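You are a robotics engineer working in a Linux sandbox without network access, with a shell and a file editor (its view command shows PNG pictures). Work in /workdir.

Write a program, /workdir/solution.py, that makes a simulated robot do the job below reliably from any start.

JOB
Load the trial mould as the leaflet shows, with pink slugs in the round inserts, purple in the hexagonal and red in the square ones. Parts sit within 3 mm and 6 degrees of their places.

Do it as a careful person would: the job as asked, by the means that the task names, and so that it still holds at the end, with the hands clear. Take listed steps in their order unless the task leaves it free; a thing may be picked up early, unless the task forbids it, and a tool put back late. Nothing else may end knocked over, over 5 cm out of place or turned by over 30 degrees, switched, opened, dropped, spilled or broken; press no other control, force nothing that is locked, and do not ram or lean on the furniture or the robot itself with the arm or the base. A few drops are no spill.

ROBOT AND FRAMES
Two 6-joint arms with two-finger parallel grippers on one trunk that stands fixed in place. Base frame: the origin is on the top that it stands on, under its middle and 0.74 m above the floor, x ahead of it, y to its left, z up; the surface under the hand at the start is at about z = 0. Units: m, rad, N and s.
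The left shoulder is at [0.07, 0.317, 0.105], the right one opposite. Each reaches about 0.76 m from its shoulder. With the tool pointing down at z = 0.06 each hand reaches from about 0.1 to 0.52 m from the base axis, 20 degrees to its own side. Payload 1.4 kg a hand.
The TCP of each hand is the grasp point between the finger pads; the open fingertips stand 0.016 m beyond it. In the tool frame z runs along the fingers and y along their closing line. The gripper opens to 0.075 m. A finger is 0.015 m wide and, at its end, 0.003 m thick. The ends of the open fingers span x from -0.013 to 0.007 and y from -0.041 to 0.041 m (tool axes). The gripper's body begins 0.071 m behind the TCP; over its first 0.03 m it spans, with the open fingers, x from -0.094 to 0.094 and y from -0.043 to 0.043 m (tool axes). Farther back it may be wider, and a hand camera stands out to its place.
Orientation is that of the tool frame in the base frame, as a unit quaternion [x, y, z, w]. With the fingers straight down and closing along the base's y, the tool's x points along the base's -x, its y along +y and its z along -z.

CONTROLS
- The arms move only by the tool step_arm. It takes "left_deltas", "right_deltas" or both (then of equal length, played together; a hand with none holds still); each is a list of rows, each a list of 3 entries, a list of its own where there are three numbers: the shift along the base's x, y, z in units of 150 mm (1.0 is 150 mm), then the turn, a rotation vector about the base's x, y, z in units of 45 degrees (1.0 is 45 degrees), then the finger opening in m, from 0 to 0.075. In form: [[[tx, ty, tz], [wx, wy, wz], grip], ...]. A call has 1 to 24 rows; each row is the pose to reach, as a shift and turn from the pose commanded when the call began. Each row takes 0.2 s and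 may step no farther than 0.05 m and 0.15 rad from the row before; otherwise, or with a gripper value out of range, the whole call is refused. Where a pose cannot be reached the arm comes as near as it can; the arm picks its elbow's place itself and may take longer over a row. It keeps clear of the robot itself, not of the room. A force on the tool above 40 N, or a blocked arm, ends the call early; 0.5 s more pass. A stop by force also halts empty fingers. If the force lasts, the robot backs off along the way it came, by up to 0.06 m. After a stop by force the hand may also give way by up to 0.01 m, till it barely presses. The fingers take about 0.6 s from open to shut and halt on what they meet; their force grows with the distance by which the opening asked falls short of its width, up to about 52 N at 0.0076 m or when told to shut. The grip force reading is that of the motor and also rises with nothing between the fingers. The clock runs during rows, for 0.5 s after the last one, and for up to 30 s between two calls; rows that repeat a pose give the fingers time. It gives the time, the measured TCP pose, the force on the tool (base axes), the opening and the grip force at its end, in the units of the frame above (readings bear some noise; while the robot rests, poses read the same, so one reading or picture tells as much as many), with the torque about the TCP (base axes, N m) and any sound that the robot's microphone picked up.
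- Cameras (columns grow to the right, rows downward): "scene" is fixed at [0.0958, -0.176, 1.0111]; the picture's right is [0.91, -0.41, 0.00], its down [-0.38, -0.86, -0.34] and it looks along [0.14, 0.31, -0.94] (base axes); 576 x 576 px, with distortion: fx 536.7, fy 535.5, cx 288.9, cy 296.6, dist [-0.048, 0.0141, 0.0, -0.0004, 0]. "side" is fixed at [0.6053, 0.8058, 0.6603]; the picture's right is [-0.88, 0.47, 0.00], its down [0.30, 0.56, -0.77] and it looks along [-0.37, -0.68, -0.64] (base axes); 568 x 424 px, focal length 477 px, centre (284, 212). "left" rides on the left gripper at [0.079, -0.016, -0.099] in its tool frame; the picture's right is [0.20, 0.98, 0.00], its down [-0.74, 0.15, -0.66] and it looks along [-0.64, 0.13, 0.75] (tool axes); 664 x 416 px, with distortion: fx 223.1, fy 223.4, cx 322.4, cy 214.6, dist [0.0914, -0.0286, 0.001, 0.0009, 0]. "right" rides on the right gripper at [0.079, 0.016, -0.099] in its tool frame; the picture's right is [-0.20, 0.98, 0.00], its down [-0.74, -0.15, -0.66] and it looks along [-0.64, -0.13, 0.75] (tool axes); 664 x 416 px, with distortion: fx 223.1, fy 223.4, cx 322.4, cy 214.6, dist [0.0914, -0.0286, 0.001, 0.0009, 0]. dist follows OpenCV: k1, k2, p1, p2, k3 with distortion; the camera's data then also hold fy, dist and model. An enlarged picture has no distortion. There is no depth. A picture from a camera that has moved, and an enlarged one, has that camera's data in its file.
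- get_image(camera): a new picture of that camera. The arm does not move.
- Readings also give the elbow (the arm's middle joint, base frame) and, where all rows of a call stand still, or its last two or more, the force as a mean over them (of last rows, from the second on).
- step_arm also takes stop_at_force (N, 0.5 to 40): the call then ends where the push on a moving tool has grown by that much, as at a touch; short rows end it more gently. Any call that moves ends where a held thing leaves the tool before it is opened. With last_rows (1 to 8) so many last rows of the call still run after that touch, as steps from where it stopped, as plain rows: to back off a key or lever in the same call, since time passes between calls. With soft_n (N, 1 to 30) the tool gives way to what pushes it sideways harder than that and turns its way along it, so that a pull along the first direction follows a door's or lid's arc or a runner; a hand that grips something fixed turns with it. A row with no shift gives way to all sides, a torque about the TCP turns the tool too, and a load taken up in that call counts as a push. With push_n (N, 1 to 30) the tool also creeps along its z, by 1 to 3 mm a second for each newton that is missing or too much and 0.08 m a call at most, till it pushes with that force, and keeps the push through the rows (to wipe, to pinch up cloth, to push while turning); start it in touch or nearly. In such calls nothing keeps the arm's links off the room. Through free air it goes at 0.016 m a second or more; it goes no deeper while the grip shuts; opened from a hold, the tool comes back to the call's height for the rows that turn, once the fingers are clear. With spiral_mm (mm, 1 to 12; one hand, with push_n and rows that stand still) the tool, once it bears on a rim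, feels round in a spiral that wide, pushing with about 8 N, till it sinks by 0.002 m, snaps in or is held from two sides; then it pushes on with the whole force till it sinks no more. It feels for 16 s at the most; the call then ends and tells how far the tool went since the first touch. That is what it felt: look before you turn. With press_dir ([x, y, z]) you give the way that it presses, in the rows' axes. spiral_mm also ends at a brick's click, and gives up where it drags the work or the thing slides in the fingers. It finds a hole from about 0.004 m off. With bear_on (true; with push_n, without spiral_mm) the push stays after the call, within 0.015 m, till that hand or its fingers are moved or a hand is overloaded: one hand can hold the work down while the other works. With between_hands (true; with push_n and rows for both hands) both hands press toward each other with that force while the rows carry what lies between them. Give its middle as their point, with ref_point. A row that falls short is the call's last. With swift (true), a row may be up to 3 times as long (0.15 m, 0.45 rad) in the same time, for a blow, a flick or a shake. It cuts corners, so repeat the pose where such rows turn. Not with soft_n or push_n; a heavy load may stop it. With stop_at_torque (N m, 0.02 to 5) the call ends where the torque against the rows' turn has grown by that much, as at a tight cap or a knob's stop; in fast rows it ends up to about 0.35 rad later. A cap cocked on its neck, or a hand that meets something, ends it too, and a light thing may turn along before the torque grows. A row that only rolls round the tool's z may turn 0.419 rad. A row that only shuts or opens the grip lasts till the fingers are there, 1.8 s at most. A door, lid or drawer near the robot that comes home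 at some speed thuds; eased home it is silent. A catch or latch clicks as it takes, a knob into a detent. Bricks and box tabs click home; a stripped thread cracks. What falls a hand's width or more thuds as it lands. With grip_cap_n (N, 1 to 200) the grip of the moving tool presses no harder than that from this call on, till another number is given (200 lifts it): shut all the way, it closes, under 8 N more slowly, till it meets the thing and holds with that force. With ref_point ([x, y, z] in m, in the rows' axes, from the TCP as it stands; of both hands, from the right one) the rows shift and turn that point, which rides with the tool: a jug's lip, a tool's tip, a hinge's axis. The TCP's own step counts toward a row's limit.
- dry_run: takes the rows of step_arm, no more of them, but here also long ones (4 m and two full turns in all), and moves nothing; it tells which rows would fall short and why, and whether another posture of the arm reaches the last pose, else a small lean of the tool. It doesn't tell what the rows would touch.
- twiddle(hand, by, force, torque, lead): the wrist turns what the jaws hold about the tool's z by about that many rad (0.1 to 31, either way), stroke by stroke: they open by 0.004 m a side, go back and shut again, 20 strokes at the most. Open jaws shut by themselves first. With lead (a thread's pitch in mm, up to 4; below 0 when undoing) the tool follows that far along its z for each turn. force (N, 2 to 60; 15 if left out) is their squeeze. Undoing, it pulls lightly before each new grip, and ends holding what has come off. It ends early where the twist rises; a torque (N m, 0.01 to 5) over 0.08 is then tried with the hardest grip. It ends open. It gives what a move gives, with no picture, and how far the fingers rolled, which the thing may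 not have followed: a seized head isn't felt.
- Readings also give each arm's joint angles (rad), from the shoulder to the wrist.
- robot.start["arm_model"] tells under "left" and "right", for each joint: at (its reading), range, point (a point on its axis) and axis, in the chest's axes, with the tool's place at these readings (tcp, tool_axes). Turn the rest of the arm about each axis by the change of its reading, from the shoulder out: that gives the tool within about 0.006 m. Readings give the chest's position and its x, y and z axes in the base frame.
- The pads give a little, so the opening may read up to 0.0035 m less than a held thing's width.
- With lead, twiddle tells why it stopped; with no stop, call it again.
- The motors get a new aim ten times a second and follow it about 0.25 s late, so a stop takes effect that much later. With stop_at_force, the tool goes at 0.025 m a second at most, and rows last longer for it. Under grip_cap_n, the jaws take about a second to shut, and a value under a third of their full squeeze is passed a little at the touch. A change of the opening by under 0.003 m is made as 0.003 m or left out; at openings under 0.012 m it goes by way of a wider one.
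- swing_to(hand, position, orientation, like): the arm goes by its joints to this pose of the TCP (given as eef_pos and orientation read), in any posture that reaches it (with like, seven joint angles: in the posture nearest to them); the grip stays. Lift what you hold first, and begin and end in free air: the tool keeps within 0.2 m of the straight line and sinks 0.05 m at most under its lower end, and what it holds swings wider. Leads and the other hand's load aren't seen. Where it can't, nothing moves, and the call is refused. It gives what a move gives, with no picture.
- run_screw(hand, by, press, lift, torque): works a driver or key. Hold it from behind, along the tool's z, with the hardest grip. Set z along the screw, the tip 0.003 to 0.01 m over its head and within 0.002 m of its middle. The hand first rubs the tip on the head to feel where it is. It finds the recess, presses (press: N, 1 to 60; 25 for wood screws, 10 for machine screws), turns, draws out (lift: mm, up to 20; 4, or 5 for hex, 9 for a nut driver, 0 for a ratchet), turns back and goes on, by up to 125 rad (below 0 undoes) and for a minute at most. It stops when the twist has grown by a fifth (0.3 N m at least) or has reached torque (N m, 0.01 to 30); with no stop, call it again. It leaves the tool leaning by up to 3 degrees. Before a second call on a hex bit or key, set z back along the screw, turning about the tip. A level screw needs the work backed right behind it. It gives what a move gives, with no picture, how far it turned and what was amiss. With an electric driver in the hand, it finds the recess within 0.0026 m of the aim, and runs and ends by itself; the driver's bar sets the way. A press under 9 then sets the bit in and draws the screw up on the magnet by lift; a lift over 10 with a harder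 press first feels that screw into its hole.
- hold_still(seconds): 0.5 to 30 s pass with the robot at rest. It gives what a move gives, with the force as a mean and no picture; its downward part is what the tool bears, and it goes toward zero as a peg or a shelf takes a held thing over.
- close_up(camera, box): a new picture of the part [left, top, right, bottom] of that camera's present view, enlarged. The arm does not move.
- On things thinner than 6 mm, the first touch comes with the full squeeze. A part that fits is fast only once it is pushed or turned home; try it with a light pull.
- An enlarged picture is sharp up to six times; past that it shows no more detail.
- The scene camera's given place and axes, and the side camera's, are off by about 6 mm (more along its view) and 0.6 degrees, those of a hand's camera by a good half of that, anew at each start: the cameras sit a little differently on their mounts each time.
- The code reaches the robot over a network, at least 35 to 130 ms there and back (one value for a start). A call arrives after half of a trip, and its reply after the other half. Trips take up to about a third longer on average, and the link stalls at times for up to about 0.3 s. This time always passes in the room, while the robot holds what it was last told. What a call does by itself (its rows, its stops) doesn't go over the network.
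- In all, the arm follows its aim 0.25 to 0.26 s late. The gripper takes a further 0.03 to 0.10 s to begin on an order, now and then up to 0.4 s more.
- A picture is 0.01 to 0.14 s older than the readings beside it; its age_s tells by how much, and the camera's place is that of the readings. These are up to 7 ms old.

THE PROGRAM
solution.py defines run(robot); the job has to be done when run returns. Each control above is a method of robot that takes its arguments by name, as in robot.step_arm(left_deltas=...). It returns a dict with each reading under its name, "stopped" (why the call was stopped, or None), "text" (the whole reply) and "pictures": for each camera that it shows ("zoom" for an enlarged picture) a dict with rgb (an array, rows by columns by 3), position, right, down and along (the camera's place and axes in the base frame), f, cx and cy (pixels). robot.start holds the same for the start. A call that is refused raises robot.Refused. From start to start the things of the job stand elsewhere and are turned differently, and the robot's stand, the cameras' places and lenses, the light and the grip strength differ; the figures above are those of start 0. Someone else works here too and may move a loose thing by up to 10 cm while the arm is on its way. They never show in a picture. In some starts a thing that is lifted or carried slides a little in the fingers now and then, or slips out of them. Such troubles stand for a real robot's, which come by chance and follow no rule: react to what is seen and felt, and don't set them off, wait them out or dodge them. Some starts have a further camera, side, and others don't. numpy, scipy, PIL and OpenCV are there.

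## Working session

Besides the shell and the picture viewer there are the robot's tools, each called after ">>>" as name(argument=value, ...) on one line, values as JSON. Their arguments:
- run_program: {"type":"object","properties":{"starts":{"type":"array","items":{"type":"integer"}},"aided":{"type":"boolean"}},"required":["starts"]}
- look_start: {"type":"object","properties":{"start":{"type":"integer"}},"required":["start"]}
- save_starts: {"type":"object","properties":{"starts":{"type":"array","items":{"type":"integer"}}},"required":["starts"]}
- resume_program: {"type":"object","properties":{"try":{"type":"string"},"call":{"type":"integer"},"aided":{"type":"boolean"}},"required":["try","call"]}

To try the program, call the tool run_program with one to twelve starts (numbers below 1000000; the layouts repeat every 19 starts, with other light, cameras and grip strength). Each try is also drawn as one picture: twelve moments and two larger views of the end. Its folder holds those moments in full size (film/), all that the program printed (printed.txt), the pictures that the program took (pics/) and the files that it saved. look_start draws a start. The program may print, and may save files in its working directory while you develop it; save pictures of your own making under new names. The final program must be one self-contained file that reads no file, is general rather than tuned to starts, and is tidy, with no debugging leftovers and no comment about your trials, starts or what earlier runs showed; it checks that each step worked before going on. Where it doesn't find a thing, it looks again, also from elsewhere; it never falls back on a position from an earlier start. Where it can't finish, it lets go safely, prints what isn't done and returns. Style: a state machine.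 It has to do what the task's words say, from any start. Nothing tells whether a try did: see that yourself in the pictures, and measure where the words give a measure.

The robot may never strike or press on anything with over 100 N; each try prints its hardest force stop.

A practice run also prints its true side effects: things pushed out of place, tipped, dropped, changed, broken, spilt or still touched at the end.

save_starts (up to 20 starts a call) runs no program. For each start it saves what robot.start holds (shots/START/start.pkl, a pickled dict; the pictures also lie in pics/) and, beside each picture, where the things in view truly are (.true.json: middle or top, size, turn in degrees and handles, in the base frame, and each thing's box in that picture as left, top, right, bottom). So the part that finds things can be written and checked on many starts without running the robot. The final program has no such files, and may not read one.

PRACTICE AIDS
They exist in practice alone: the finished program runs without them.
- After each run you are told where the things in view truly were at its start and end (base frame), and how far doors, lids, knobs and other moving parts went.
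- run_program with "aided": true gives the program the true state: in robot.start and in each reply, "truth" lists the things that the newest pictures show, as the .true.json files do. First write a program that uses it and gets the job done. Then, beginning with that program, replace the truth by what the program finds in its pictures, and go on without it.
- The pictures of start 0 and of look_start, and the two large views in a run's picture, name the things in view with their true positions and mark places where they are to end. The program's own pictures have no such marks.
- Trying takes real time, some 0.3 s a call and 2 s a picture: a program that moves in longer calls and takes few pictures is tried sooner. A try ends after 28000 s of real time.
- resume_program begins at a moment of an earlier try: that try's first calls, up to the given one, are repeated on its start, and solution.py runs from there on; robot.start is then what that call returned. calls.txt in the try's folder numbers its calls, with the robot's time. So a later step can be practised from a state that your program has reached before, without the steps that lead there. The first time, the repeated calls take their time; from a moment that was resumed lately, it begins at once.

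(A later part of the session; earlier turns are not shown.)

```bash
        part, kind = self.part, self.part.kind
        fit = track([self.close_view(kind, part.where)], kind, kind.shape, part.where, spread(2, 2, 3, 3), self.blocks(),
                    1.0 if not part.host else 0.6 if kind.large else 0.72)
        note("check", kind.name, fit, part.where, 0)
        if part.host and fit.quality > 0.55 and self.sits(part, fit):
            self.bench.add(part)
            self.setbacks, self.reviewed = 0, False
            return State.CHOOSE
        if fit.quality > 0.65:
            self.bench.add(Thing(kind, fit.where))
        if part.host:
            raise Setback(f"the {kind.name} is not in its place")
        return State.CHOOSE

    def recover(self):
        """Let go of nothing that is safely held, and back off upward."""
        if not self.charted:
            return State.FIND_MOULD
        if self.hand.opening == 0 and (self.hold is None or not self.holding()):
            self.hold = None
            self.hand.set_fingers(open_for(self.part.kind, 14))
        self.rise()
        return State.REVIEW

    def review(self):
        """Find the mould again, and see which of the seats so far hold their parts."""
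        hand, bench, mould = self.hand, self.bench, self.bench.one(MOULD)
        if self.hold is None:
            hand.opening = Hand.WIDE
        votes, looks = {part: [] for part in bench.wanted(self.step)}, 0
        for farther, aside, swivel in self.REVIEW_VIEWS:
            radius = np.clip(length(mould.middle[:2] - bench.foot[:2]) - 0.02 + farther, 0.15 if self.hold is None else 0.21, 0.36)
            self.travel(hand.station(radius, hand.azimuth(mould.middle) + aside * DEG, 0.13, swivel * DEG, max(radius - 0.25, 0) * 3))
            view = hand.look().behind(self.held_blocks())
            fit = self.sight(mould, [view], spread(3, 1.5, 0.7, 1.5))
            level = max(thing.level for thing in bench.all(MOULD, LID) if thing is mould or thing.host)
            where = fit.where if fit and fit.seen > 0.3 else self.spot(view, MOULD, spread(8, 1.5, 0.7, 2), level, known=mould)
            if where is None:
                continue
            mould.move(where)
            for part, opinions in votes.items():
                if True not in opinions:
                    opinions.append(self.inspect(view, part))
            looks += 1
            if looks == 3 or all(True in opinions or opinions.count(False) > 1 for opinions in votes.values()):
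                break
        if not looks:
            raise Setback("the mould is not to be seen")
        for part, opinions in votes.items():
            if True in opinions and part not in bench.things:
                bench.add(part)
            elif True not in opinions and opinions.count(False) > 1:
                bench.forget(part)
        self.reviewed = True
        return State.CHOOSE if self.hold is None else State.CARRY

    def give_up(self):
        """Set down whatever is still held."""
        if self.hold is not None and self.holding():
            self.put_down()
        self.hold = None
        return State.FINISH

    def finish(self):
        """Say what is left undone, and take the hand away from the mould."""
        for kind in (kind for step in STEPS for kind in step):
            if empty := len(self.bench.free_seats(kind)):
                print(f"Not done: {empty} x {kind.name}")
        if mould := self.bench.one(MOULD):
            azimuth = self.hand.azimuth(mould.middle)
            self.travel(self.hand.station(0.17, azimuth - np.copysign(65 * DEG, azimuth), 0.17))
        return State.DONE


def run(robot):
    Loader(robot).run()
E
cat > /tmp/e5.py <<'E'
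import sys; sys.path.insert(0,'/workdir/dev')
from ed import *
sub('''    def shape_of(self, thing):''','''    def wanted(self, step):
        """The parts that are in their seats, and those that a step has yet to seat, as if they were."""
        return [thing for thing in self.things if thing.host] + [
            Thing(kind, kind.seats[seat], self.one(kind.host), seat) for kind in step for seat in self.free_seats(kind)]

    def shape_of(self, thing):''')
sub('''        taken = [thing.seat for thing in self.all(kind)]''','''        taken = [thing.seat for thing in self.all(kind)]''')
sub('return max(len(kind.seats), 1) - len(self.all(kind))','return max(max(len(kind.seats), 1) - len(self.all(kind)), 0)')
sub('self.opening = min(self.width, self.WIDE)','self.opening = self.WIDE')
E
python /tmp/e5.py
cat > build.py <<'E'
"""build.py [shim...] -> solution.py ; build.py core -> dev/core.py only"""
import sys,glob,re
src=''.join(open(f).read() for f in sorted(glob.glob('/workdir/dev/src/*.py'))).rstrip()+'\n'
open('/workdir/dev/core.py','w').write(src+'\n\ndef note(*a):\n    pass\n')
if sys.argv[1:]!=['core']:
    if not sys.argv[1:]: src=re.sub(r'(?m)^ *note\(.*\n','',src)
    for f in sys.argv[1:]: src+='\n\n'+open(f).read()
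    open('/workdir/solution.py','w').write(src)
E
cat > shim.py <<'E'
import pickle, time, traceback, builtins
_T0=time.time(); _R=[None]; _L=[]; _P=[]
def print(*a):
    s='%3d ! '%(len(_R[0].log) if _R[0] else 0)+' '.join(map(str,a)); _L.append(s); _P.append(s)
def note(tag,*a):
    n=len(_R[0].log) if _R[0] else 0
    if len(a)==4 and isinstance(a[1],Fit):
        name,f,prior,share=a
        d='' if prior is None else ' d(%.1f %.1f %.1f|%.1f %.1f)'%(*(f.where[:3,3]-prior[:3,3])/MM,np.degrees(np.arccos(np.clip(f.where[:3,2]@prior[:3,2],-1,1))),rotvec(f.where@inverse(prior))[2]/DEG)
        _L.append('%3d  %s %s q%.2f s%.2f c%.2f at(%.0f %.0f %.1f|%.1f)%s'%(n,tag,name,f.quality,f.seen,share,*f.where[:3,3]/MM,lean_of(f.where)/DEG,d))
    else: _L.append('%3d  %s '%(n,tag)+' '.join(str(np.round(x,4)) if not isinstance(x,str) else x for x in a))
def _strip(r):
    r=dict(r)
    if 'pictures' in r: r['pictures']={c:{k:v for k,v in p.items() if k!='rgb'} for c,p in r['pictures'].items()}
    return r
class _Rec:
    def __init__(s,robot): s.robot=robot; s.start=robot.start; s.Refused=robot.Refused; s.log=[]
    def __getattr__(s,name):
        def f(**kw):
            try: r=getattr(s.robot,name)(**kw)
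            except s.Refused as e: s.log.append((name,kw,str(e))); raise
            s.log.append((name,kw,_strip(r))); return r
        return f
def _wrap(name):
    f=getattr(Loader,name)
    def g(self):
        _L.append('%3d %s %s t=%.0f'%(len(_R[0].log),name.upper(),self.part.kind.name if self.part and name not in('choose','survey','review') else '',time.time()-_T0)); return f(self)
    setattr(Loader,name,g)
for _s in State:
    if _s is not State.DONE: _wrap(_s.name.lower())
def run(robot):
    _R[0]=rec=_Rec(robot)
    try: Loader(rec).run()
    except Exception: print(traceback.format_exc())
    finally:
        pickle.dump((_strip(robot.start),rec.log),open('log.pkl','wb')); open('notes.txt','w').write('\n'.join(_L)+'\n')
        builtins.print('%d calls, %.0f s, %d remarks'%(len(rec.log),time.time()-_T0,len(_P))); builtins.print('\n'.join(_P[:4]+_P[4:][-3:])[-700:])
E
python build.py shim.py; python -c "import core"; python -m pyflakes core.py 2>&1 | head
```

```text
python3.13: No module named pyflakes
```

```bash
cd /workdir && ls dev dev/src runs && wc -l dev/src/*
```

```text
dev:
bias.py
build.py
cal2.py
cap.py
cases.py
core.py
ed.py
ev011.pkl
exp1.py
exp2.py
fing.pkl
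held.py
held2.py
held3.py
held4.py
kin.pkl
l1.py
lag.py
lag2.py
lag3.py
lg.py
lib0.py
mont.py
rect.py
replay.py
seaterr.py
shim.py
show.py
src
sv.py
t1.py
t2.py
t3.py
tr.py
truth.py
tune.py
v0.py
viz.py
zerr.py

dev/src:
a_geom.py
c_shapes.py
d_parts.py
e_view.py
f_kin.py
g_hand.py
h_bench.py
i_plan.py
j_loader.py

runs:
002_start0
003_start1
004_start1
005_start0
005_start14
005_start7
006_start1
007_start1
008_start1
008_start15
008_start7
009_start1
010_start15
010_start22
010_start31
010_start7
010_start8
011_start1
012_start100
012_start101
012_start102
012_start103
012_start104
012_start110
  112 dev/src/a_geom.py
  121 dev/src/c_shapes.py
  122 dev/src/d_parts.py
  218 dev/src/e_view.py
  114 dev/src/f_kin.py
   81 dev/src/g_hand.py
  230 dev/src/h_bench.py
  137 dev/src/i_plan.py
  506 dev/src/j_loader.py
 1641 total
```

```bash
cd /workdir && cat dev/src/a_geom.py dev/src/c_shapes.py dev/src/d_parts.py
```

```text
"""Load the trial mould: inserts, slugs, guide pins, lid and thermometer, in the leaflet's order.

One arm does the job, guided by its hand camera.  Every part is a small edge model that is fitted
to the pictures.  Views of the mould calibrate the arm; each held part is then measured in the
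fingers, steered over its hole, lowered by touch, let go and checked by sight.
"""
from copy import copy
from dataclasses import dataclass, field
from enum import Enum, auto
from functools import cached_property

import cv2
import numpy as np
from scipy.optimize import least_squares
from scipy.spatial import ConvexHull
from scipy.spatial.transform import Rotation

MM = 0.001
DEG = np.pi / 180
UP = np.array([0.0, 0.0, 1.0])
DOWN = np.diag([-1.0, 1.0, -1.0])


# ---------------------------------------------------------------------------- poses

def turn(vector):
    """Rotation matrices from rotation vectors."""
    vector = np.asarray(vector, float)
    return Rotation.from_rotvec(vector.reshape(-1, 3)).as_matrix().reshape(vector.shape[:-1] + (3, 3))


def about(axis, angle):
    """Rotation matrices about the x (0), y (1) or z (2) axis."""
    return turn(np.multiply.outer(angle, np.eye(3)[axis]))


def rotvec(matrix):
    return Rotation.from_matrix(matrix[..., :3, :3]).as_rotvec()


def pose(position=(0, 0, 0), rotation=np.eye(3)):
    """Homogeneous transforms; both arguments may be stacks."""
    position = np.asarray(position, float)
    result = np.zeros(np.broadcast_shapes(position.shape[:-1], rotation.shape[:-2]) + (4, 4))
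    result[..., :3, :3], result[..., :3, 3], result[..., 3, 3] = rotation, position, 1
    return result


def flat_pose(x, y, z=0.0, yaw=0.0):
    return pose((x, y, z), about(2, yaw))


def inverse(transform):
    return np.linalg.inv(transform)


def apply(transform, points):
    points = np.asarray(points, float)
    if transform.ndim == 2:
        return points @ transform[:3, :3].T + transform[:3, 3]
    return points @ np.swapaxes(transform[..., :3, :3], -1, -2) + transform[..., None, :3, 3]


def shifted(transform, shift):
    return pose(shift) @ transform


def raised(transform, height):
    return shifted(transform, np.multiply.outer(height, UP))


def nudged(transform, step, pivot):
    """The transform after a small shift and turn about a pivot, all in its own axes."""
    rotation = turn(step[..., 3:])
    return transform @ pose(step[..., :3] + pivot - rotation @ pivot, rotation)


def step_between(start, end, pivot):
    """The step with which nudged() leads from one transform to the other."""
    change = inverse(start) @ end
    return np.concatenate([change[..., :3, :3] @ pivot + change[..., :3, 3] - pivot, rotvec(change)], -1)


def yaw_of(transform):
    return np.arctan2(transform[..., 1, 0], transform[..., 0, 0])


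def lean_of(transform):
    return np.arccos(np.clip(transform[2, 2], -1, 1))


def levelled(transform, z):
    return flat_pose(transform[0, 3], transform[1, 3], z, yaw_of(transform))


def wrap(angle, period=2 * np.pi):
    return (angle + period / 2) % period - period / 2


def unit(vector):
    return vector / np.maximum(np.linalg.norm(vector, axis=-1, keepdims=True), 1e-12)


def length(vector):
    return np.linalg.norm(vector, axis=-1)


def gap(first, second):
    """Horizontal distance between two poses."""
    return float(length(first[:2, 3] - second[:2, 3]))


# ---------------------------------------------------------------------------- edge models

ROUND = 48
CONVEX, CONCAVE, SMOOTH = range(3)


def hull(points):
    """Face planes of the convex hull of some points."""
    return np.unique(ConvexHull(points).equations.round(7), axis=0)


class Loft:
    """A surface through a series of anticlockwise rings of points; a solid one runs from bottom to top."""

    def __init__(self, rings, solid=True, creased=True):
        self.rings, self.solid, self.creased = np.array(rings, float), solid, creased
        self.round = self.rings.shape[1] == ROUND
        following = np.roll(self.rings, -1, 1)
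        self.normals = unit(np.cross(following[1:] - self.rings[:-1], self.rings[1:] - following[:-1]))
        self.walls = [k for k in range(len(self.rings) - 1)
                      if solid and self.rings[k + 1, 0, 2] - self.rings[k, 0, 2] > 2 * MM]

    def edges(self, spacing):
        """Rows of point, tangent, the two faces' normals, kind of edge and the length it stands for."""
        rings, normals, rows = self.rings, self.normals, []

        def add(start, end, first, second, kind):
            count = max(1, round(length(end - start) / spacing))
            for share in (np.arange(count) + 0.5) / count:
                rows.append([*(start + share * (end - start)), *unit(end - start), *first, *second,
                             kind, length(end - start) / count])

        for j in range(rings.shape[1]):
            for k in range(1, len(rings) - 1):
                start, end, below, above = rings[k, j - 1], rings[k, j], normals[k - 1, j - 1], normals[k, j - 1]
                bend = np.cross(below, above) @ unit(end - start)
                add(start, end, below, above, CONCAVE if bend > 0 else CONVEX if self.creased and bend < -0.45 else SMOOTH)
            for k in self.walls:
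                add(rings[k, j], rings[k + 1, j], normals[k, j - 1], normals[k, j],
                    CONVEX if self.creased and not self.round else SMOOTH)
        return np.array(rows)

    def blocks(self):
        """The convex pieces that hide what lies behind them."""
        return [hull(self.rings[k:k + 2, ::3 if self.round else 1].reshape(-1, 3)) for k in self.walls]


def lathe(sides, profile, at=(0, 0), longer=0.0, solid=True):
    """A round or polygonal loft; the profile lists (half width, z) in mm."""
    angles = (np.arange(sides) + 0.5) * 2 * np.pi / sides
    x, y = np.array([np.cos(angles), np.sin(angles)]) / (1 if sides == ROUND else np.cos(np.pi / sides))
    return Loft([np.column_stack([half * x + longer * np.sign(x) + at[0], half * y + at[1], np.full(sides, z)]) * MM
                 for half, z in profile], solid)


def bar(sides, half, low, high, chamfers=(0, 0), longer=0.0):
    """A prism or cylinder, with chamfers at its lower and upper rim."""
    lower, upper = chamfers
    profile = [(0, low), (half - lower, low), (half, low + lower), (half, high - upper), (half - upper, high), (0, high)]
    return lathe(sides, list(dict.fromkeys(profile)), longer=longer)


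def hole(sides, half, chamfer, z, at=(0, 0)):
    """The chamfered mouth of a hole in a face at height z."""
    profile = [(half + chamfer + 1, z), (half + chamfer, z), (half, z - chamfer), (half, z - chamfer - 1)]
    return lathe(sides, profile, at, solid=False)


class Shape:
    """A rigid thing made of lofts.  It looks the same after a turn of 1 / symmetry about its z axis."""

    def __init__(self, lofts, symmetry=1, spacing=2 * MM):
        self.lofts, self.symmetry = lofts, symmetry
        self.edges = np.vstack([loft.edges(spacing) for loft in lofts])
        self.blocks = [block for loft in lofts for block in loft.blocks()]
        self.pieces = [loft.rings[k:k + 2].reshape(-1, 3) for loft in lofts for k in loft.walls]
        self.points = np.vstack([loft.rings.reshape(-1, 3) for loft in lofts if loft.solid])
        self.height, self.radius = self.points[:, 2].max(), length(self.points[:, :2]).max()
        self.middle = np.array([0, 0, self.height / 2])

    def joined(self, parts):
        """This shape together with others, given as pairs of shape and pose."""
        whole = copy(self)
        for shape, where in parts:
            edges = shape.edges.copy()
            edges[:, :12] = (edges[:, :12].reshape(-1, 3) @ where[:3, :3].T).reshape(-1, 12)
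            edges[:, :3] += where[:3, 3]
            whole.edges, whole.blocks = np.vstack([whole.edges, edges]), whole.blocks + placed(shape.blocks, where)
        return whole

    def edges_facing(self, eye):
        """Points, tangents and weights of the edges that are turned towards an eye."""
        edges = self.edges
        sight = unit(eye - edges[:, :3])
        first, second = (sight * edges[:, 6:9]).sum(1) > 0, (sight * edges[:, 9:12]).sum(1) > 0
        outline = (first != second) & (edges[:, 12] != CONCAVE)
        crease = first & second & (edges[:, 12] != SMOOTH)
        sharp = (edges[:, 6:9] * edges[:, 9:12]).sum(1) < 0.3
        weight = np.where(outline, 1.0, np.where(sharp, 0.7, 0.3)) * edges[:, 13]
        keep = outline | crease
        return edges[keep, :3], edges[keep, 3:6], weight[keep]


def hidden(points, eye, blocks, margin):
    """Which points lie behind one of the convex blocks, each grown by the margin."""
    result = np.zeros(len(points), bool)
    for planes in blocks:
        start = points @ planes[:, :3].T + planes[:, 3] - margin
        end = planes[:, :3] @ eye + planes[:, 3] - margin
        with np.errstate(divide="ignore", invalid="ignore"):
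            crossing = start / (start - end)
        enter = np.where(start > 0, np.where(end > 0, np.inf, crossing), 0).max(1)
        leave = np.where((start <= 0) & (end > 0), crossing, 1).min(1)
        result |= enter < leave
    return result


def placed(blocks, transform):
    return [planes @ inverse(transform) for planes in blocks]


# ---------------------------------------------------------------------------- the kit and the gripper

# Ranges of hue (degrees), saturation and value.
COLOURS = {"green": ((100, 180), (0.15, 0.7), (0.15, 1)), "steel": ((0, 360), (0, 0.2), (0.3, 1)),
           "white": ((0, 360), (0, 0.18), (0.6, 1)), "black": ((0, 360), (0, 1), (0, 0.27)),
           "wood": ((22, 42), (0.3, 0.68), (0.3, 1)), "brass": ((37, 95), (0.55, 1), (0.15, 1)),
           "copper": ((9, 44), (0.53, 1), (0.15, 1)), "pink": ((-38, 8), (0.18, 0.55), (0.35, 1)),
           "purple": ((255, 315), (0.25, 1), (0.12, 1)), "red": ((-14, 9), (0.56, 1), (0.2, 1))}


@dataclass(eq=False)
class Kind:
    """A kind of thing.  Lengths are in mm."""
    name: str
    shape: Shape
    colour: str
    patch: tuple            # half length, half width and height of what shows the colour
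    host: "Kind" = None     # what it is put on
    seats: list = ()        # its places on the host
    entry: float = 0        # how far it slides into or on to its seat
    width: float = 0        # its width between the fingers, along its x axis
    hold: float = 0         # height at which the pads take it
    slack: float = 0        # how far above its seat it is let go, to keep the fingertips off the rim
    squeeze: float = 25     # grip force in N
    give: float = 0         # the share by which that force narrows it
    sunk: float = 0         # how deep it stands in the rack; such a part cannot stand by itself
    leans: tuple = ()       # leans in degrees at which it can lie after a fall
    other_holds: tuple = ()  # further heights at which it can be taken then
    reversible: bool = False  # whether its two ends are alike

    @property
    def large(self):
        return self.shape.radius > 50 * MM

    @cached_property
    def pinched(self):
        """Its shape between the fingers."""
        if not self.give:
            return self.shape
        return Shape([Loft(loft.rings * (1 - self.give, 1, 1)) for loft in self.shape.lofts], self.shape.symmetry, 1.5 * MM)

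    @cached_property
    def twins(self):
        """The moves that leave it looking the same."""
        count = min(self.shape.symmetry, 24)
        turns = pose(rotation=about(2, np.arange(count) * 2 * np.pi / count))
        if self.reversible:
            return np.vstack([turns, turns @ pose(2 * self.shape.middle, about(0, np.pi))])
        return turns


def places(points, z):
    return [flat_pose(x * MM, y * MM, z * MM) for x, y in points]


CORNERS = [(x, y) for x in (-86, 86) for y in (-50, 50)]
POCKETS = [("round", ROUND, 16, "brass", "pink", [(-50, -28), (-50, 28)]),
           ("hexagonal", 6, 15, "steel", "purple", [(0, -28), (0, 28)]),
           ("square", 4, 14, "copper", "red", [(50, -28), (50, 28)])]

MOULD = Kind("mould", Shape([bar(4, 64, 0, 28, longer=36)] + [hole(ROUND, 5.4, 1, 28, at) for at in CORNERS]
                            + [hole(sides, half + 0.5, 1, 28, at) for _, sides, half, _, _, points in POCKETS for at in points],
                            spacing=3 * MM), "steel", (100, 64, 28))
RACK = Kind("rack", Shape([bar(4, 30, 0, 28, longer=95)], 2, 3 * MM), "wood", (125, 30, 28))
TRAY = Kind("tray", Shape([bar(4, 64, 0, 4, longer=33)], 2, 3 * MM), "white", (97, 64, 4))
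INSERTS = [Kind(f"{name} insert", Shape([bar(sides, half, 0, 28, (1.2, 0.6)), hole(ROUND, 10.2, 1.5, 28)], sides, 1.5 * MM),
                colour, (15, 15, 26 if colour == "steel" else 16), MOULD, places(points, 14),
                entry=14, width=2 * half, hold=22, slack=1, leans=(90, 180), other_holds=(14, 7))
           for name, sides, half, colour, _, points in POCKETS]
SLUGS = [Kind(f"{colour} slug", Shape([bar(ROUND, 9, 0, 22, (1.2, 1.2))], ROUND, 1.5 * MM), colour, (9, 9, 15), MOULD,
              places(points, 30), entry=12, width=18, hold=18, slack=3, squeeze=14, give=0.035,
              leans=(90,), other_holds=(13,), reversible=True)
         for _, _, _, _, colour, points in POCKETS]
HALF_PIN = [(0, 0), (3.55, 0), (4.95, 3.2), (4.95, 16), (8.35, 16), (8.95, 16.6)]
PIN = Kind("guide pin", Shape([lathe(ROUND, HALF_PIN + [(half, 57 - z) for half, z in HALF_PIN[::-1]])], ROUND, 1.5 * MM),
           "black", (9, 9, 42), MOULD, places(CORNERS, 12), entry=16, width=17.9, hold=30, sunk=16,
           leans=(90,), other_holds=(36,), reversible=True)
LID = Kind("lid", Shape([bar(4, 64, 0, 7.5, longer=36), bar(4, 10, 7.5, 33, longer=22), hole(ROUND, 3.5, 1, 33)]
                        + [hole(ROUND, 5.4, 0.8, 7.5, at) for at in CORNERS], 2, 3 * MM),
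           "steel", (100, 64, 7), MOULD, places([(0, 0)], 53), entry=16, width=64, hold=20, squeeze=50)
DIAL = Kind("thermometer", Shape([lathe(ROUND, [(0, 0), (2, 0), (3, 1.5), (3, 20), (18.9, 20), (18.9, 32.2), (17.9, 33.3), (0, 33.3)]),
                                  hole(ROUND, 17.1, 0.01, 33.8)], ROUND),
            "steel", (18, 18, 41), LID, places([(0, 0)], 13), entry=20, width=37.8, hold=29.5, sunk=20,
            leans=(50, 90, 180), other_holds=(26,))

STEPS = [INSERTS, SLUGS, [PIN], [LID], [DIAL]]
KINDS = [MOULD, LID, RACK, TRAY, DIAL, PIN, *SLUGS, *INSERTS]

# Sections of a finger in the tool frame: z, front, back, outer and inner face (mm).
FINGER = [(-55, 5.3, -92, 26.4, 1.1), (-24.3, 5.6, -41.2, 13.3, 1.7), (-10.9, 5.7, -29.5, 7.7, 0.9),
          (2.6, 5.7, -17.2, 5.3, 0), (16, 6, -5, 2.8, 0)]
PALM = hull(np.array([(x, y, z) for x in (12, -95) for y in (-70, 70) for z in (-54, -130)]) * MM)
PAD, TIP = np.array([0, 0, 10 * MM]), np.array([0, 0, 12.5 * MM])


def finger(side, opening):
    rings = [[(x, side * (y + opening / MM / 2), z)
              for x, y in ((front, inner), (front, outer), (back, outer / 2), (back, inner))][::side]
             for z, front, back, outer, inner in FINGER]
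    return Loft(np.array([*rings, np.tile(np.mean(rings[-1], 0), (4, 1))]) * MM, creased=False)


def hand_blocks(opening):
    """The fingers and the palm, in the tool frame."""
    return finger(1, opening).blocks() + finger(-1, opening).blocks() + [PALM]


def hand_points(opening, camera):
    """Points all over the fingers, palm, wrist and camera, in the tool frame."""
    points = [(x, y, z) for x in np.linspace(-94, 12, 5) for y in np.linspace(-43, 43, 5) for z in (-71, -105)]
    points += [(-44 + 35 * np.cos(a), 35 * np.sin(a), z) for a in np.arange(6) * np.pi / 3 for z in (-150, -200)]
    points += [camera / MM + (x, y, z) for x in (-45, -18, 18) for y in (-20, 20) for z in (-18, 14)]
    for side in (-1, 1):
        for z in (16, 11, 6, 0, -6, -13, -20, -30, -42, -55):
            front, back, outer, inner = (np.interp(z, *np.array(FINGER)[:, [0, k]].T) for k in range(1, 5))
            points += [(x, side * (y + opening / MM / 2), z)
                       for x, y in ((front, inner), (front, outer), (back, outer / 2), (back, inner))]
        points += [(x, side * (y + opening / MM / 2), z)
                   for x, z in ((-48, -24), (-60, -31), (-76, -35), (-92, -39)) for y in (0, 10)]
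    return np.array(points) * MM
```

```bash
cd /workdir && cat dev/src/e_view.py dev/src/f_kin.py
```

```text
# ---------------------------------------------------------------------------- pictures and fitting

class View:
    """A picture with its lens, the camera's pose and the blocks that hide parts of the scene."""

    def __init__(self, picture, camera, blocks=()):
        self.picture, self.rgb, self.camera, self.blocks = picture, picture["rgb"], camera, list(blocks)
        self.size = np.array(self.rgb.shape[1::-1])
        self.focal = np.array([picture["f"], picture.get("fy", picture["f"])])
        self.centre = np.array([picture["cx"], picture["cy"]]) - 0.5
        self.distortion = np.array(picture.get("dist", np.zeros(5)), float)
        self.tone = cv2.GaussianBlur(self.rgb.astype(np.float32) / 255, (0, 0), 0.7)
        self.hsv = cv2.cvtColor(self.tone, cv2.COLOR_RGB2HSV)
        self.fields = {}

    @property
    def eye(self):
        return self.camera[:3, 3]

    def behind(self, blocks):
        """The same view with more things in the way."""
        return View(self.picture, self.camera, self.blocks + blocks)

    def project(self, points):
        local = (np.asarray(points) - self.eye) @ self.camera[:3, :3]
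        depth = np.maximum(local[..., 2], 1e-4)
        x, y = local[..., 0] / depth, local[..., 1] / depth
        k1, k2, p1, p2, k3 = self.distortion
        square = np.minimum(x * x + y * y, 3.0)
        gain = 1 + square * (k1 + square * (k2 + square * k3))
        return np.stack([x * gain + 2 * p1 * x * y + p2 * (square + 2 * x * x),
                         y * gain + p1 * (square + 2 * y * y) + 2 * p2 * x * y], -1) * self.focal + self.centre

    def rays(self, pixels):
        ideal = cv2.undistortPoints(((np.reshape(pixels, (-1, 1, 2)) - self.centre) / self.focal),
                                    np.eye(3), self.distortion)[:, 0]
        return unit(np.column_stack([ideal, np.ones(len(ideal))])) @ self.camera[:3, :3].T

    def on_plane(self, pixels, z):
        rays = self.rays(pixels)
        return self.eye + rays * ((z - self.eye[2]) / np.minimum(rays[:, 2], -1e-3))[:, None]

    def inside(self, pixels, border=3):
        return ((pixels > border) & (pixels < self.size - 1 - border)).all(-1)

    def sees(self, points, blocks=()):
        return self.inside(self.project(points)) & ~hidden(points, self.eye, self.blocks + list(blocks), 1 * MM)

    def scale_at(self, point):
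        """Pixels per metre at a point."""
        return self.focal[0] / max((point - self.eye) @ self.camera[:3, 2], 0.03)

    @staticmethod
    def sample(image, pixels):
        pixels = pixels.astype(np.float32)
        return cv2.remap(image, pixels[..., 0], pixels[..., 1], cv2.INTER_LINEAR, borderMode=cv2.BORDER_REPLICATE)

    def tint(self, colour):
        """A picture that is 1 where this one has the colour, else 0."""
        (first, last), (pale, rich), (dark, bright) = COLOURS[colour]
        hue, saturation, value = np.moveaxis(self.hsv, -1, 0)
        return (((hue - first) % 360 <= last - first) & (saturation >= pale) & (saturation <= rich)
                & (value >= dark) & (value <= bright)).astype(np.float32)

    @cached_property
    def open(self):
        """A picture that is 1 where the view is not blocked."""
        pixels = np.dstack(np.meshgrid(*(np.arange(2.0, size, 4) for size in self.size)))
        blocked = hidden(self.eye + self.rays(pixels), self.eye, self.blocks, 2 * MM)
        return cv2.resize(1 - blocked.reshape(pixels.shape[:2]).astype(np.float32), tuple(self.size))

    def from_above(self, colour, points):
        """How much of a colour a grid of points shows, and which of them are in view."""
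        pixels = self.project(points)
        return self.sample(self.tint(colour), pixels), (self.sample(self.open, pixels) > 0.9) & self.inside(pixels)

    def share(self, colour, shape, where):
        """The share of a shape's open silhouette that has a colour."""
        area = np.zeros(self.rgb.shape[:2], np.float32)
        for piece in shape.pieces:
            cv2.fillConvexPoly(area, cv2.convexHull(self.project(apply(where, piece)).round().astype(np.int32)), 1)
        return (self.tint(colour) * area * self.open).sum() / max((area * self.open).sum(), 1)

    def edge_field(self, blur):
        """Edge strength as a vector at twice the edge normal's angle, spread over about blur pixels."""
        level = max(0, round(2 * np.log2(max(blur, 1))))
        if not self.fields:
            gx, gy = (cv2.Sobel(np.sqrt(self.tone), cv2.CV_32F, *order) / 8 for order in ((1, 0), (0, 1)))
            doubled = np.dstack([(gx * gx - gy * gy).sum(2), 2 * (gx * gy).sum(2)])
            power = length(doubled)[..., None]
            self.fields[None] = doubled / (power + 0.02 ** 2)
        if level not in self.fields:
            self.fields[level] = cv2.GaussianBlur(self.fields[None], (0, 0), 2 ** (level / 2))
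        return self.fields[level]


class Outline:
    """The visible edge points of a shape at some pose in a view, and how they move with the pose."""

    def __init__(self, view, shape, where, blocks=()):
        eye = apply(inverse(where), view.eye)
        points, tangents, weights = shape.edges_facing(eye)
        keep = ~hidden(points + 2 * MM * unit(eye - points), eye, shape.blocks, -0.1 * MM)
        self.whole = weights[keep].sum()
        keep[keep] = view.sees(apply(where, points[keep]), blocks)
        points, tangents, self.weights = points[keep], tangents[keep], weights[keep]
        world = apply(where, points)
        self.pixels = view.project(world)
        slide = np.stack([view.project(world + 1e-5 * axis) - self.pixels for axis in where[:3, :3].T], -1) / 1e-5
        self.motion = np.concatenate([slide, np.cross((points - shape.middle)[:, None], slide)], -1)
        run = np.einsum("nij,nj->ni", slide, tangents)
        self.scale = view.scale_at(apply(where, shape.middle))
        self.weights = self.weights * np.minimum(length(run) / self.scale, 1)
        self.along = unit(run)
        self.across = self.along[:, ::-1] * [1, -1]

    def support(self, view, steps, blur):
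        """Mean edge support after each of many small changes of pose."""
        every = max(1, len(self.pixels) // 150)
        across, weights = self.across[::every], self.weights[::every]
        moved = self.pixels[::every] + (steps @ self.motion[::every].reshape(-1, 6).T).reshape(len(steps), -1, 2)
        doubled = np.column_stack([across[:, 0] ** 2 - across[:, 1] ** 2, 2 * across[:, 0] * across[:, 1]])
        values = view.sample(view.edge_field(blur), moved) * view.inside(moved, 0)[..., None]
        return values.reshape(len(steps), -1) @ (doubled * weights[:, None]).ravel() / weights.sum()

    def match(self, view, reach):
        """Distance to the likeliest picture edge across each point, and how clear that edge is."""
        offsets = np.arange(-reach - 1.5, reach + 1.51, 0.5)
        line = self.pixels[:, None] + offsets[:, None] * self.across[:, None]
        profile = sum(view.sample(view.tone, line + k * self.along[:, None]) for k in (-1.2, 0, 1.2)) / 3
        slope = length((profile[:, 3:] - profile[:, :-3]) / np.sqrt(profile.mean(1, keepdims=True) + 0.01)) / 3
        offsets = offsets[1:-2] + 0.25
        peaks = (slope[:, 1:-1] >= slope[:, :-2]) & (slope[:, 1:-1] > slope[:, 2:])
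        appeal = peaks * np.sqrt(slope[:, 1:-1]) * np.exp(-(offsets[1:-1] / reach) ** 2)
        rows, best = np.arange(len(slope)), appeal.argmax(1) + 1
        left, top, right = (slope[rows, best + k] for k in (-1, 0, 1))
        distance = offsets[best] + np.clip(0.25 * (left - right) / np.minimum(left - 2 * top + right, -1e-9), -0.5, 0.5)
        return distance, top ** 2 / (top ** 2 + 0.015 ** 2) * (appeal.max(1) > 0)


@dataclass
class Fit:
    """A fitted pose: the share of edges found, the share and length of those in view, and the information gained."""
    where: np.ndarray
    quality: float = 0.0
    seen: float = 0.0
    extent: float = 0.0
    information: np.ndarray = field(default_factory=lambda: np.zeros((6, 6)))

    @property
    def merit(self):
        """The length of edge that is found beyond what chance would give."""
        return (self.quality - 0.3) * self.extent


def spread(shift, rise, lean, yaw):
    """Standard deviations of a pose along and about the base axes, from mm and degrees."""
    return np.array([shift * MM, shift * MM, rise * MM, lean * DEG, lean * DEG, yaw * DEG]) + 1e-6


def own_axes(where):
    """The matrix that takes a step in a pose's own axes to the base axes."""
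    return np.kron(np.eye(2), where[:3, :3])


def refine(views, shape, start, prior, sigma, blocks=(), reaches=(2.0, 1.2, 0.7, 0.5, 0.4)):
    """Pull a shape's edges on to those in the pictures, looking less far (mm) in each round."""
    where, stiffness = start, own_axes(prior).T @ np.diag(sigma ** -2) @ own_axes(prior)
    for reach in reaches:
        slopes, distances, weights, widths, seen = [], [], [], [], 0.0
        for view in views:
            outline = Outline(view, shape, where, blocks)
            if len(outline.pixels) < 8:
                continue
            pixels = max(reach * MM * outline.scale, 1.5)
            distance, clarity = outline.match(view, pixels)
            noise = np.hypot(0.35, 0.08 * MM * outline.scale)
            slopes.append(np.einsum("ni,nij->nj", outline.across, outline.motion) / noise)
            distances.append(distance / noise)
            weights.append(np.column_stack([outline.weights, clarity]))
            widths.append(np.full(len(distance), max(0.3 * pixels / noise, 1.0)))
            seen = max(seen, outline.weights.sum() / outline.whole)
        if not slopes:
            return Fit(where)
        slopes, distances, weights, widths = map(np.concatenate, (slopes, distances, weights, widths))
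        drift, step = step_between(prior, where, shape.middle), np.zeros(6)
        for _ in range(5):
            trust = weights.prod(1) / (4 * MM) / (1 + ((distances - slopes @ step) / widths) ** 2) ** 1.5
            information = slopes.T @ (slopes * trust[:, None])
            step = np.linalg.solve(information + stiffness, slopes.T @ (trust * distances) - stiffness @ drift)
        where = nudged(where, step, shape.middle)
    found = weights.prod(1) * np.exp(-0.5 * ((distances - slopes @ step) / 2.0) ** 2)
    return Fit(where, found.sum() / weights[:, 0].sum(), seen, weights[:, 0].sum(), information)


def locate(views, shape, guesses, sigma, blocks=(), tries=600):
    """Best fit of a shape near any of the guessed poses, each uncertain by sigma."""
    random, view, leads = np.random.default_rng(0), views[0], []
    play = max(sigma[:3].max(), sigma[3:5].max() * shape.radius / 2)
    for guess in guesses:
        outline = Outline(view, shape, guess, blocks)
        if len(outline.pixels) < 8:
            continue
        steps, size = np.zeros((1, 6)), 1.0
        while True:
            blur = max(0.4 * size * play, 0.5 * MM) * outline.scale
            steps = np.vstack([steps, steps[random.integers(len(steps), size=tries)]
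                               + random.normal(size=(tries, 6)) * sigma * size])
            score = outline.support(view, steps @ own_axes(guess), blur) * np.exp(-0.02 * ((steps / sigma) ** 2).sum(1))
            steps, size = steps[np.argsort(-score)[:12]], size / 2
            if size * play < 0.4 * MM:
                break
        leads.append((score.max(), nudged(guess, steps[0] @ own_axes(guess), shape.middle), guess))
    leads.sort(key=lambda lead: -lead[0])
    fits = [refine(views, shape, start, guess, sigma, blocks) for _, start, guess in leads[:3 + len(leads) // 8]]
    return max(fits, key=lambda fit: fit.merit, default=Fit(guesses[0]))


# ---------------------------------------------------------------------------- kinematics and calibration

class Linkage:
    """The arm's geometry.  Angles: swing, shoulder, elbow, wrist pitch, wrist side tilt and roll."""

    LOW = np.array([-2.4, -1.53, 0.42, -1.53, -1.53, -2.05])
    HIGH = np.array([2.4, 2.05, 3.05, 1.53, 1.53, 2.05])

    def __init__(self, model, chest):
        points, axes = np.array(model["point"]) + chest, np.array(model["axis"])
        self.foot = points[0] * [1, 1, 0]
        self.shoulder = np.array([length(points[1, :2] - points[0, :2]), 0, points[1, 2]])
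        self.upper, self.fore = length(points[3] - points[1]), length(points[4] - points[3])
        self.crank = model["at"][3] - np.arccos(unit(points[3] - points[1]) @ unit(points[4] - points[3]))
        wrist = points[5] + axes[5] * ((points[6] - points[5]) @ axes[5])
        self.drop = length(wrist - points[4])
        self.tool = np.array(model["tool_axes"]) @ (np.array(model["tcp"]) + chest - wrist)

    def joints(self, angles):
        """Places of the shoulder, elbow, pitch joint and wrist, and the tool's rotation."""
        swing, shoulder, elbow, pitch, side, roll = np.moveaxis(angles, -1, 0)
        plane, places = about(2, swing), [np.broadcast_to(self.shoulder, angles.shape[:-1] + (3,))]
        for link, angle in ((self.upper, shoulder), (self.fore, shoulder + elbow - self.crank),
                            (self.drop, shoulder + elbow + pitch)):
            places.append(places[-1] + link * np.stack([np.sin(angle), 0 * angle, np.cos(angle)], -1))
        rotation = plane @ about(1, shoulder + elbow + pitch - np.pi) @ about(0, side) @ about(2, roll) @ DOWN
        return [self.foot + np.einsum("...ij,...j->...i", plane, place) for place in places], rotation

    def forward(self, angles):
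        places, rotation = self.joints(angles)
        return pose(places[-1] + rotation @ self.tool, rotation)

    def solve(self, tool):
        """Angles for tool poses; out of reach, the elbow comes out straight."""
        wrist = tool[..., :3, 3] - tool[..., :3, :3] @ self.tool - self.foot
        swing = np.arctan2(wrist[..., 1], wrist[..., 0])
        local = about(2, -swing) @ tool[..., :3, :3] @ DOWN
        tilt = np.arctan2(-local[..., 0, 2], local[..., 2, 2])
        out = length(wrist[..., :2]) - self.drop * np.sin(tilt) - self.shoulder[0]
        up = wrist[..., 2] + self.drop * np.cos(tilt) - self.shoulder[2]
        bend = np.arccos(np.clip((out ** 2 + up ** 2 - self.upper ** 2 - self.fore ** 2)
                                 / (2 * self.upper * self.fore), -1, 1))
        shoulder = np.arctan2(out, up) - np.arctan2(self.fore * np.sin(bend), self.upper + self.fore * np.cos(bend))
        elbow = bend + self.crank
        return np.stack([swing, shoulder, elbow, np.pi - tilt - shoulder - elbow,
                         -np.arcsin(np.clip(local[..., 1, 2], -1, 1)),
                         np.arctan2(local[..., 1, 0], local[..., 1, 1])], -1)


class Calibration:
    """The errors of the arm's joints, its stand and its camera's place, from views of the mould and the fingers.

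    The values are six joint offsets, six for the camera, and the stand's height and two leans."""

    SIGMA = np.r_[np.array([0.01, 2, 2, 5, 3, 5]) * DEG, spread(3.5, 3.5, 0.35, 0.35), 2 * MM, 1.5 * DEG, 1.5 * DEG]
    PLAY = np.array([0.03, 0.05, 0.05, 0.15, 0.2, 0.2]) * DEG

    def __init__(self, linkage, nominal_mount):
        self.linkage, self.nominal_mount = linkage, nominal_mount
        self.values = np.zeros(len(self.SIGMA))
        self.sightings, self.fingers = [], []

    def stand(self, values):
        return nudged(np.eye(4), np.r_[0, 0, values[12:15], 0], self.linkage.foot)

    def true_tool(self, reading, values=None):
        values = self.values if values is None else values
        return self.stand(values) @ self.linkage.forward(self.linkage.solve(reading) + values[:6])

    def angles_for(self, tool):
        return self.linkage.solve(inverse(self.stand(self.values)) @ tool) - self.values[:6]

    def reading_for(self, tool):
        return self.linkage.forward(self.angles_for(tool))

    def mount(self, values=None):
        values = self.values if values is None else values
        return nudged(self.nominal_mount, values[6:12], np.zeros(3))

    def add_fingers(self, camera, fit):
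        """A fit of the fingers' outline, which ties the camera to the tool."""
        covariance = np.linalg.inv(fit.information + np.eye(6)) + np.diag(spread(0.8, 0.8, 0.6, 0.6) ** 2)
        self.fingers.append((inverse(camera) @ fit.where, np.linalg.cholesky(np.linalg.inv(covariance)).T))

    def add_sighting(self, reading, camera, fit):
        """A fit of the mould, weighted by its information and by the play in the joints."""
        angles, relative = self.linkage.solve(reading), inverse(camera) @ fit.where
        wobble = self.linkage.forward(angles + np.diag(self.PLAY)) @ inverse(self.linkage.forward(angles))
        play = step_between(fit.where, wobble @ fit.where, MOULD.shape.middle)
        covariance = np.linalg.inv(fit.information + np.eye(6)) + play.T @ play + np.diag(spread(0.15, 0.15, 0.05, 0.05) ** 2)
        self.sightings.append((reading, relative, np.linalg.cholesky(np.linalg.inv(covariance)).T))

    def solve(self, mould):
        """Update the calibration; returns the mould's pose in the corrected frame."""
        readings, relatives, weights = map(np.array, zip(*self.sightings))

        def residuals(x):
            seen = self.true_tool(readings, x) @ self.mount(x) @ relatives
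            errors = step_between(seen, flat_pose(x[-3], x[-2], 0, x[-1]), MOULD.shape.middle)
            fingers = [weight @ step_between(self.mount(x) @ relative, np.eye(4), np.zeros(3))
                       for relative, weight in self.fingers]
            return np.concatenate([np.einsum("nij,nj->ni", weights, errors).ravel(), *fingers, x[:-3] / self.SIGMA])

        start = np.r_[self.values, mould[0, 3], mould[1, 3], yaw_of(mould)]
        result = least_squares(residuals, start, x_scale=0.01, loss="soft_l1", f_scale=2.0)
        self.values, (x, y, yaw) = result.x[:-3], result.x[-3:]
        return flat_pose(x, y, 0, yaw)


def camera_pose(picture):
    axes = np.column_stack([picture["right"], picture["down"], picture["along"]])
    return pose(picture["position"], Rotation.from_matrix(axes).as_matrix())
```

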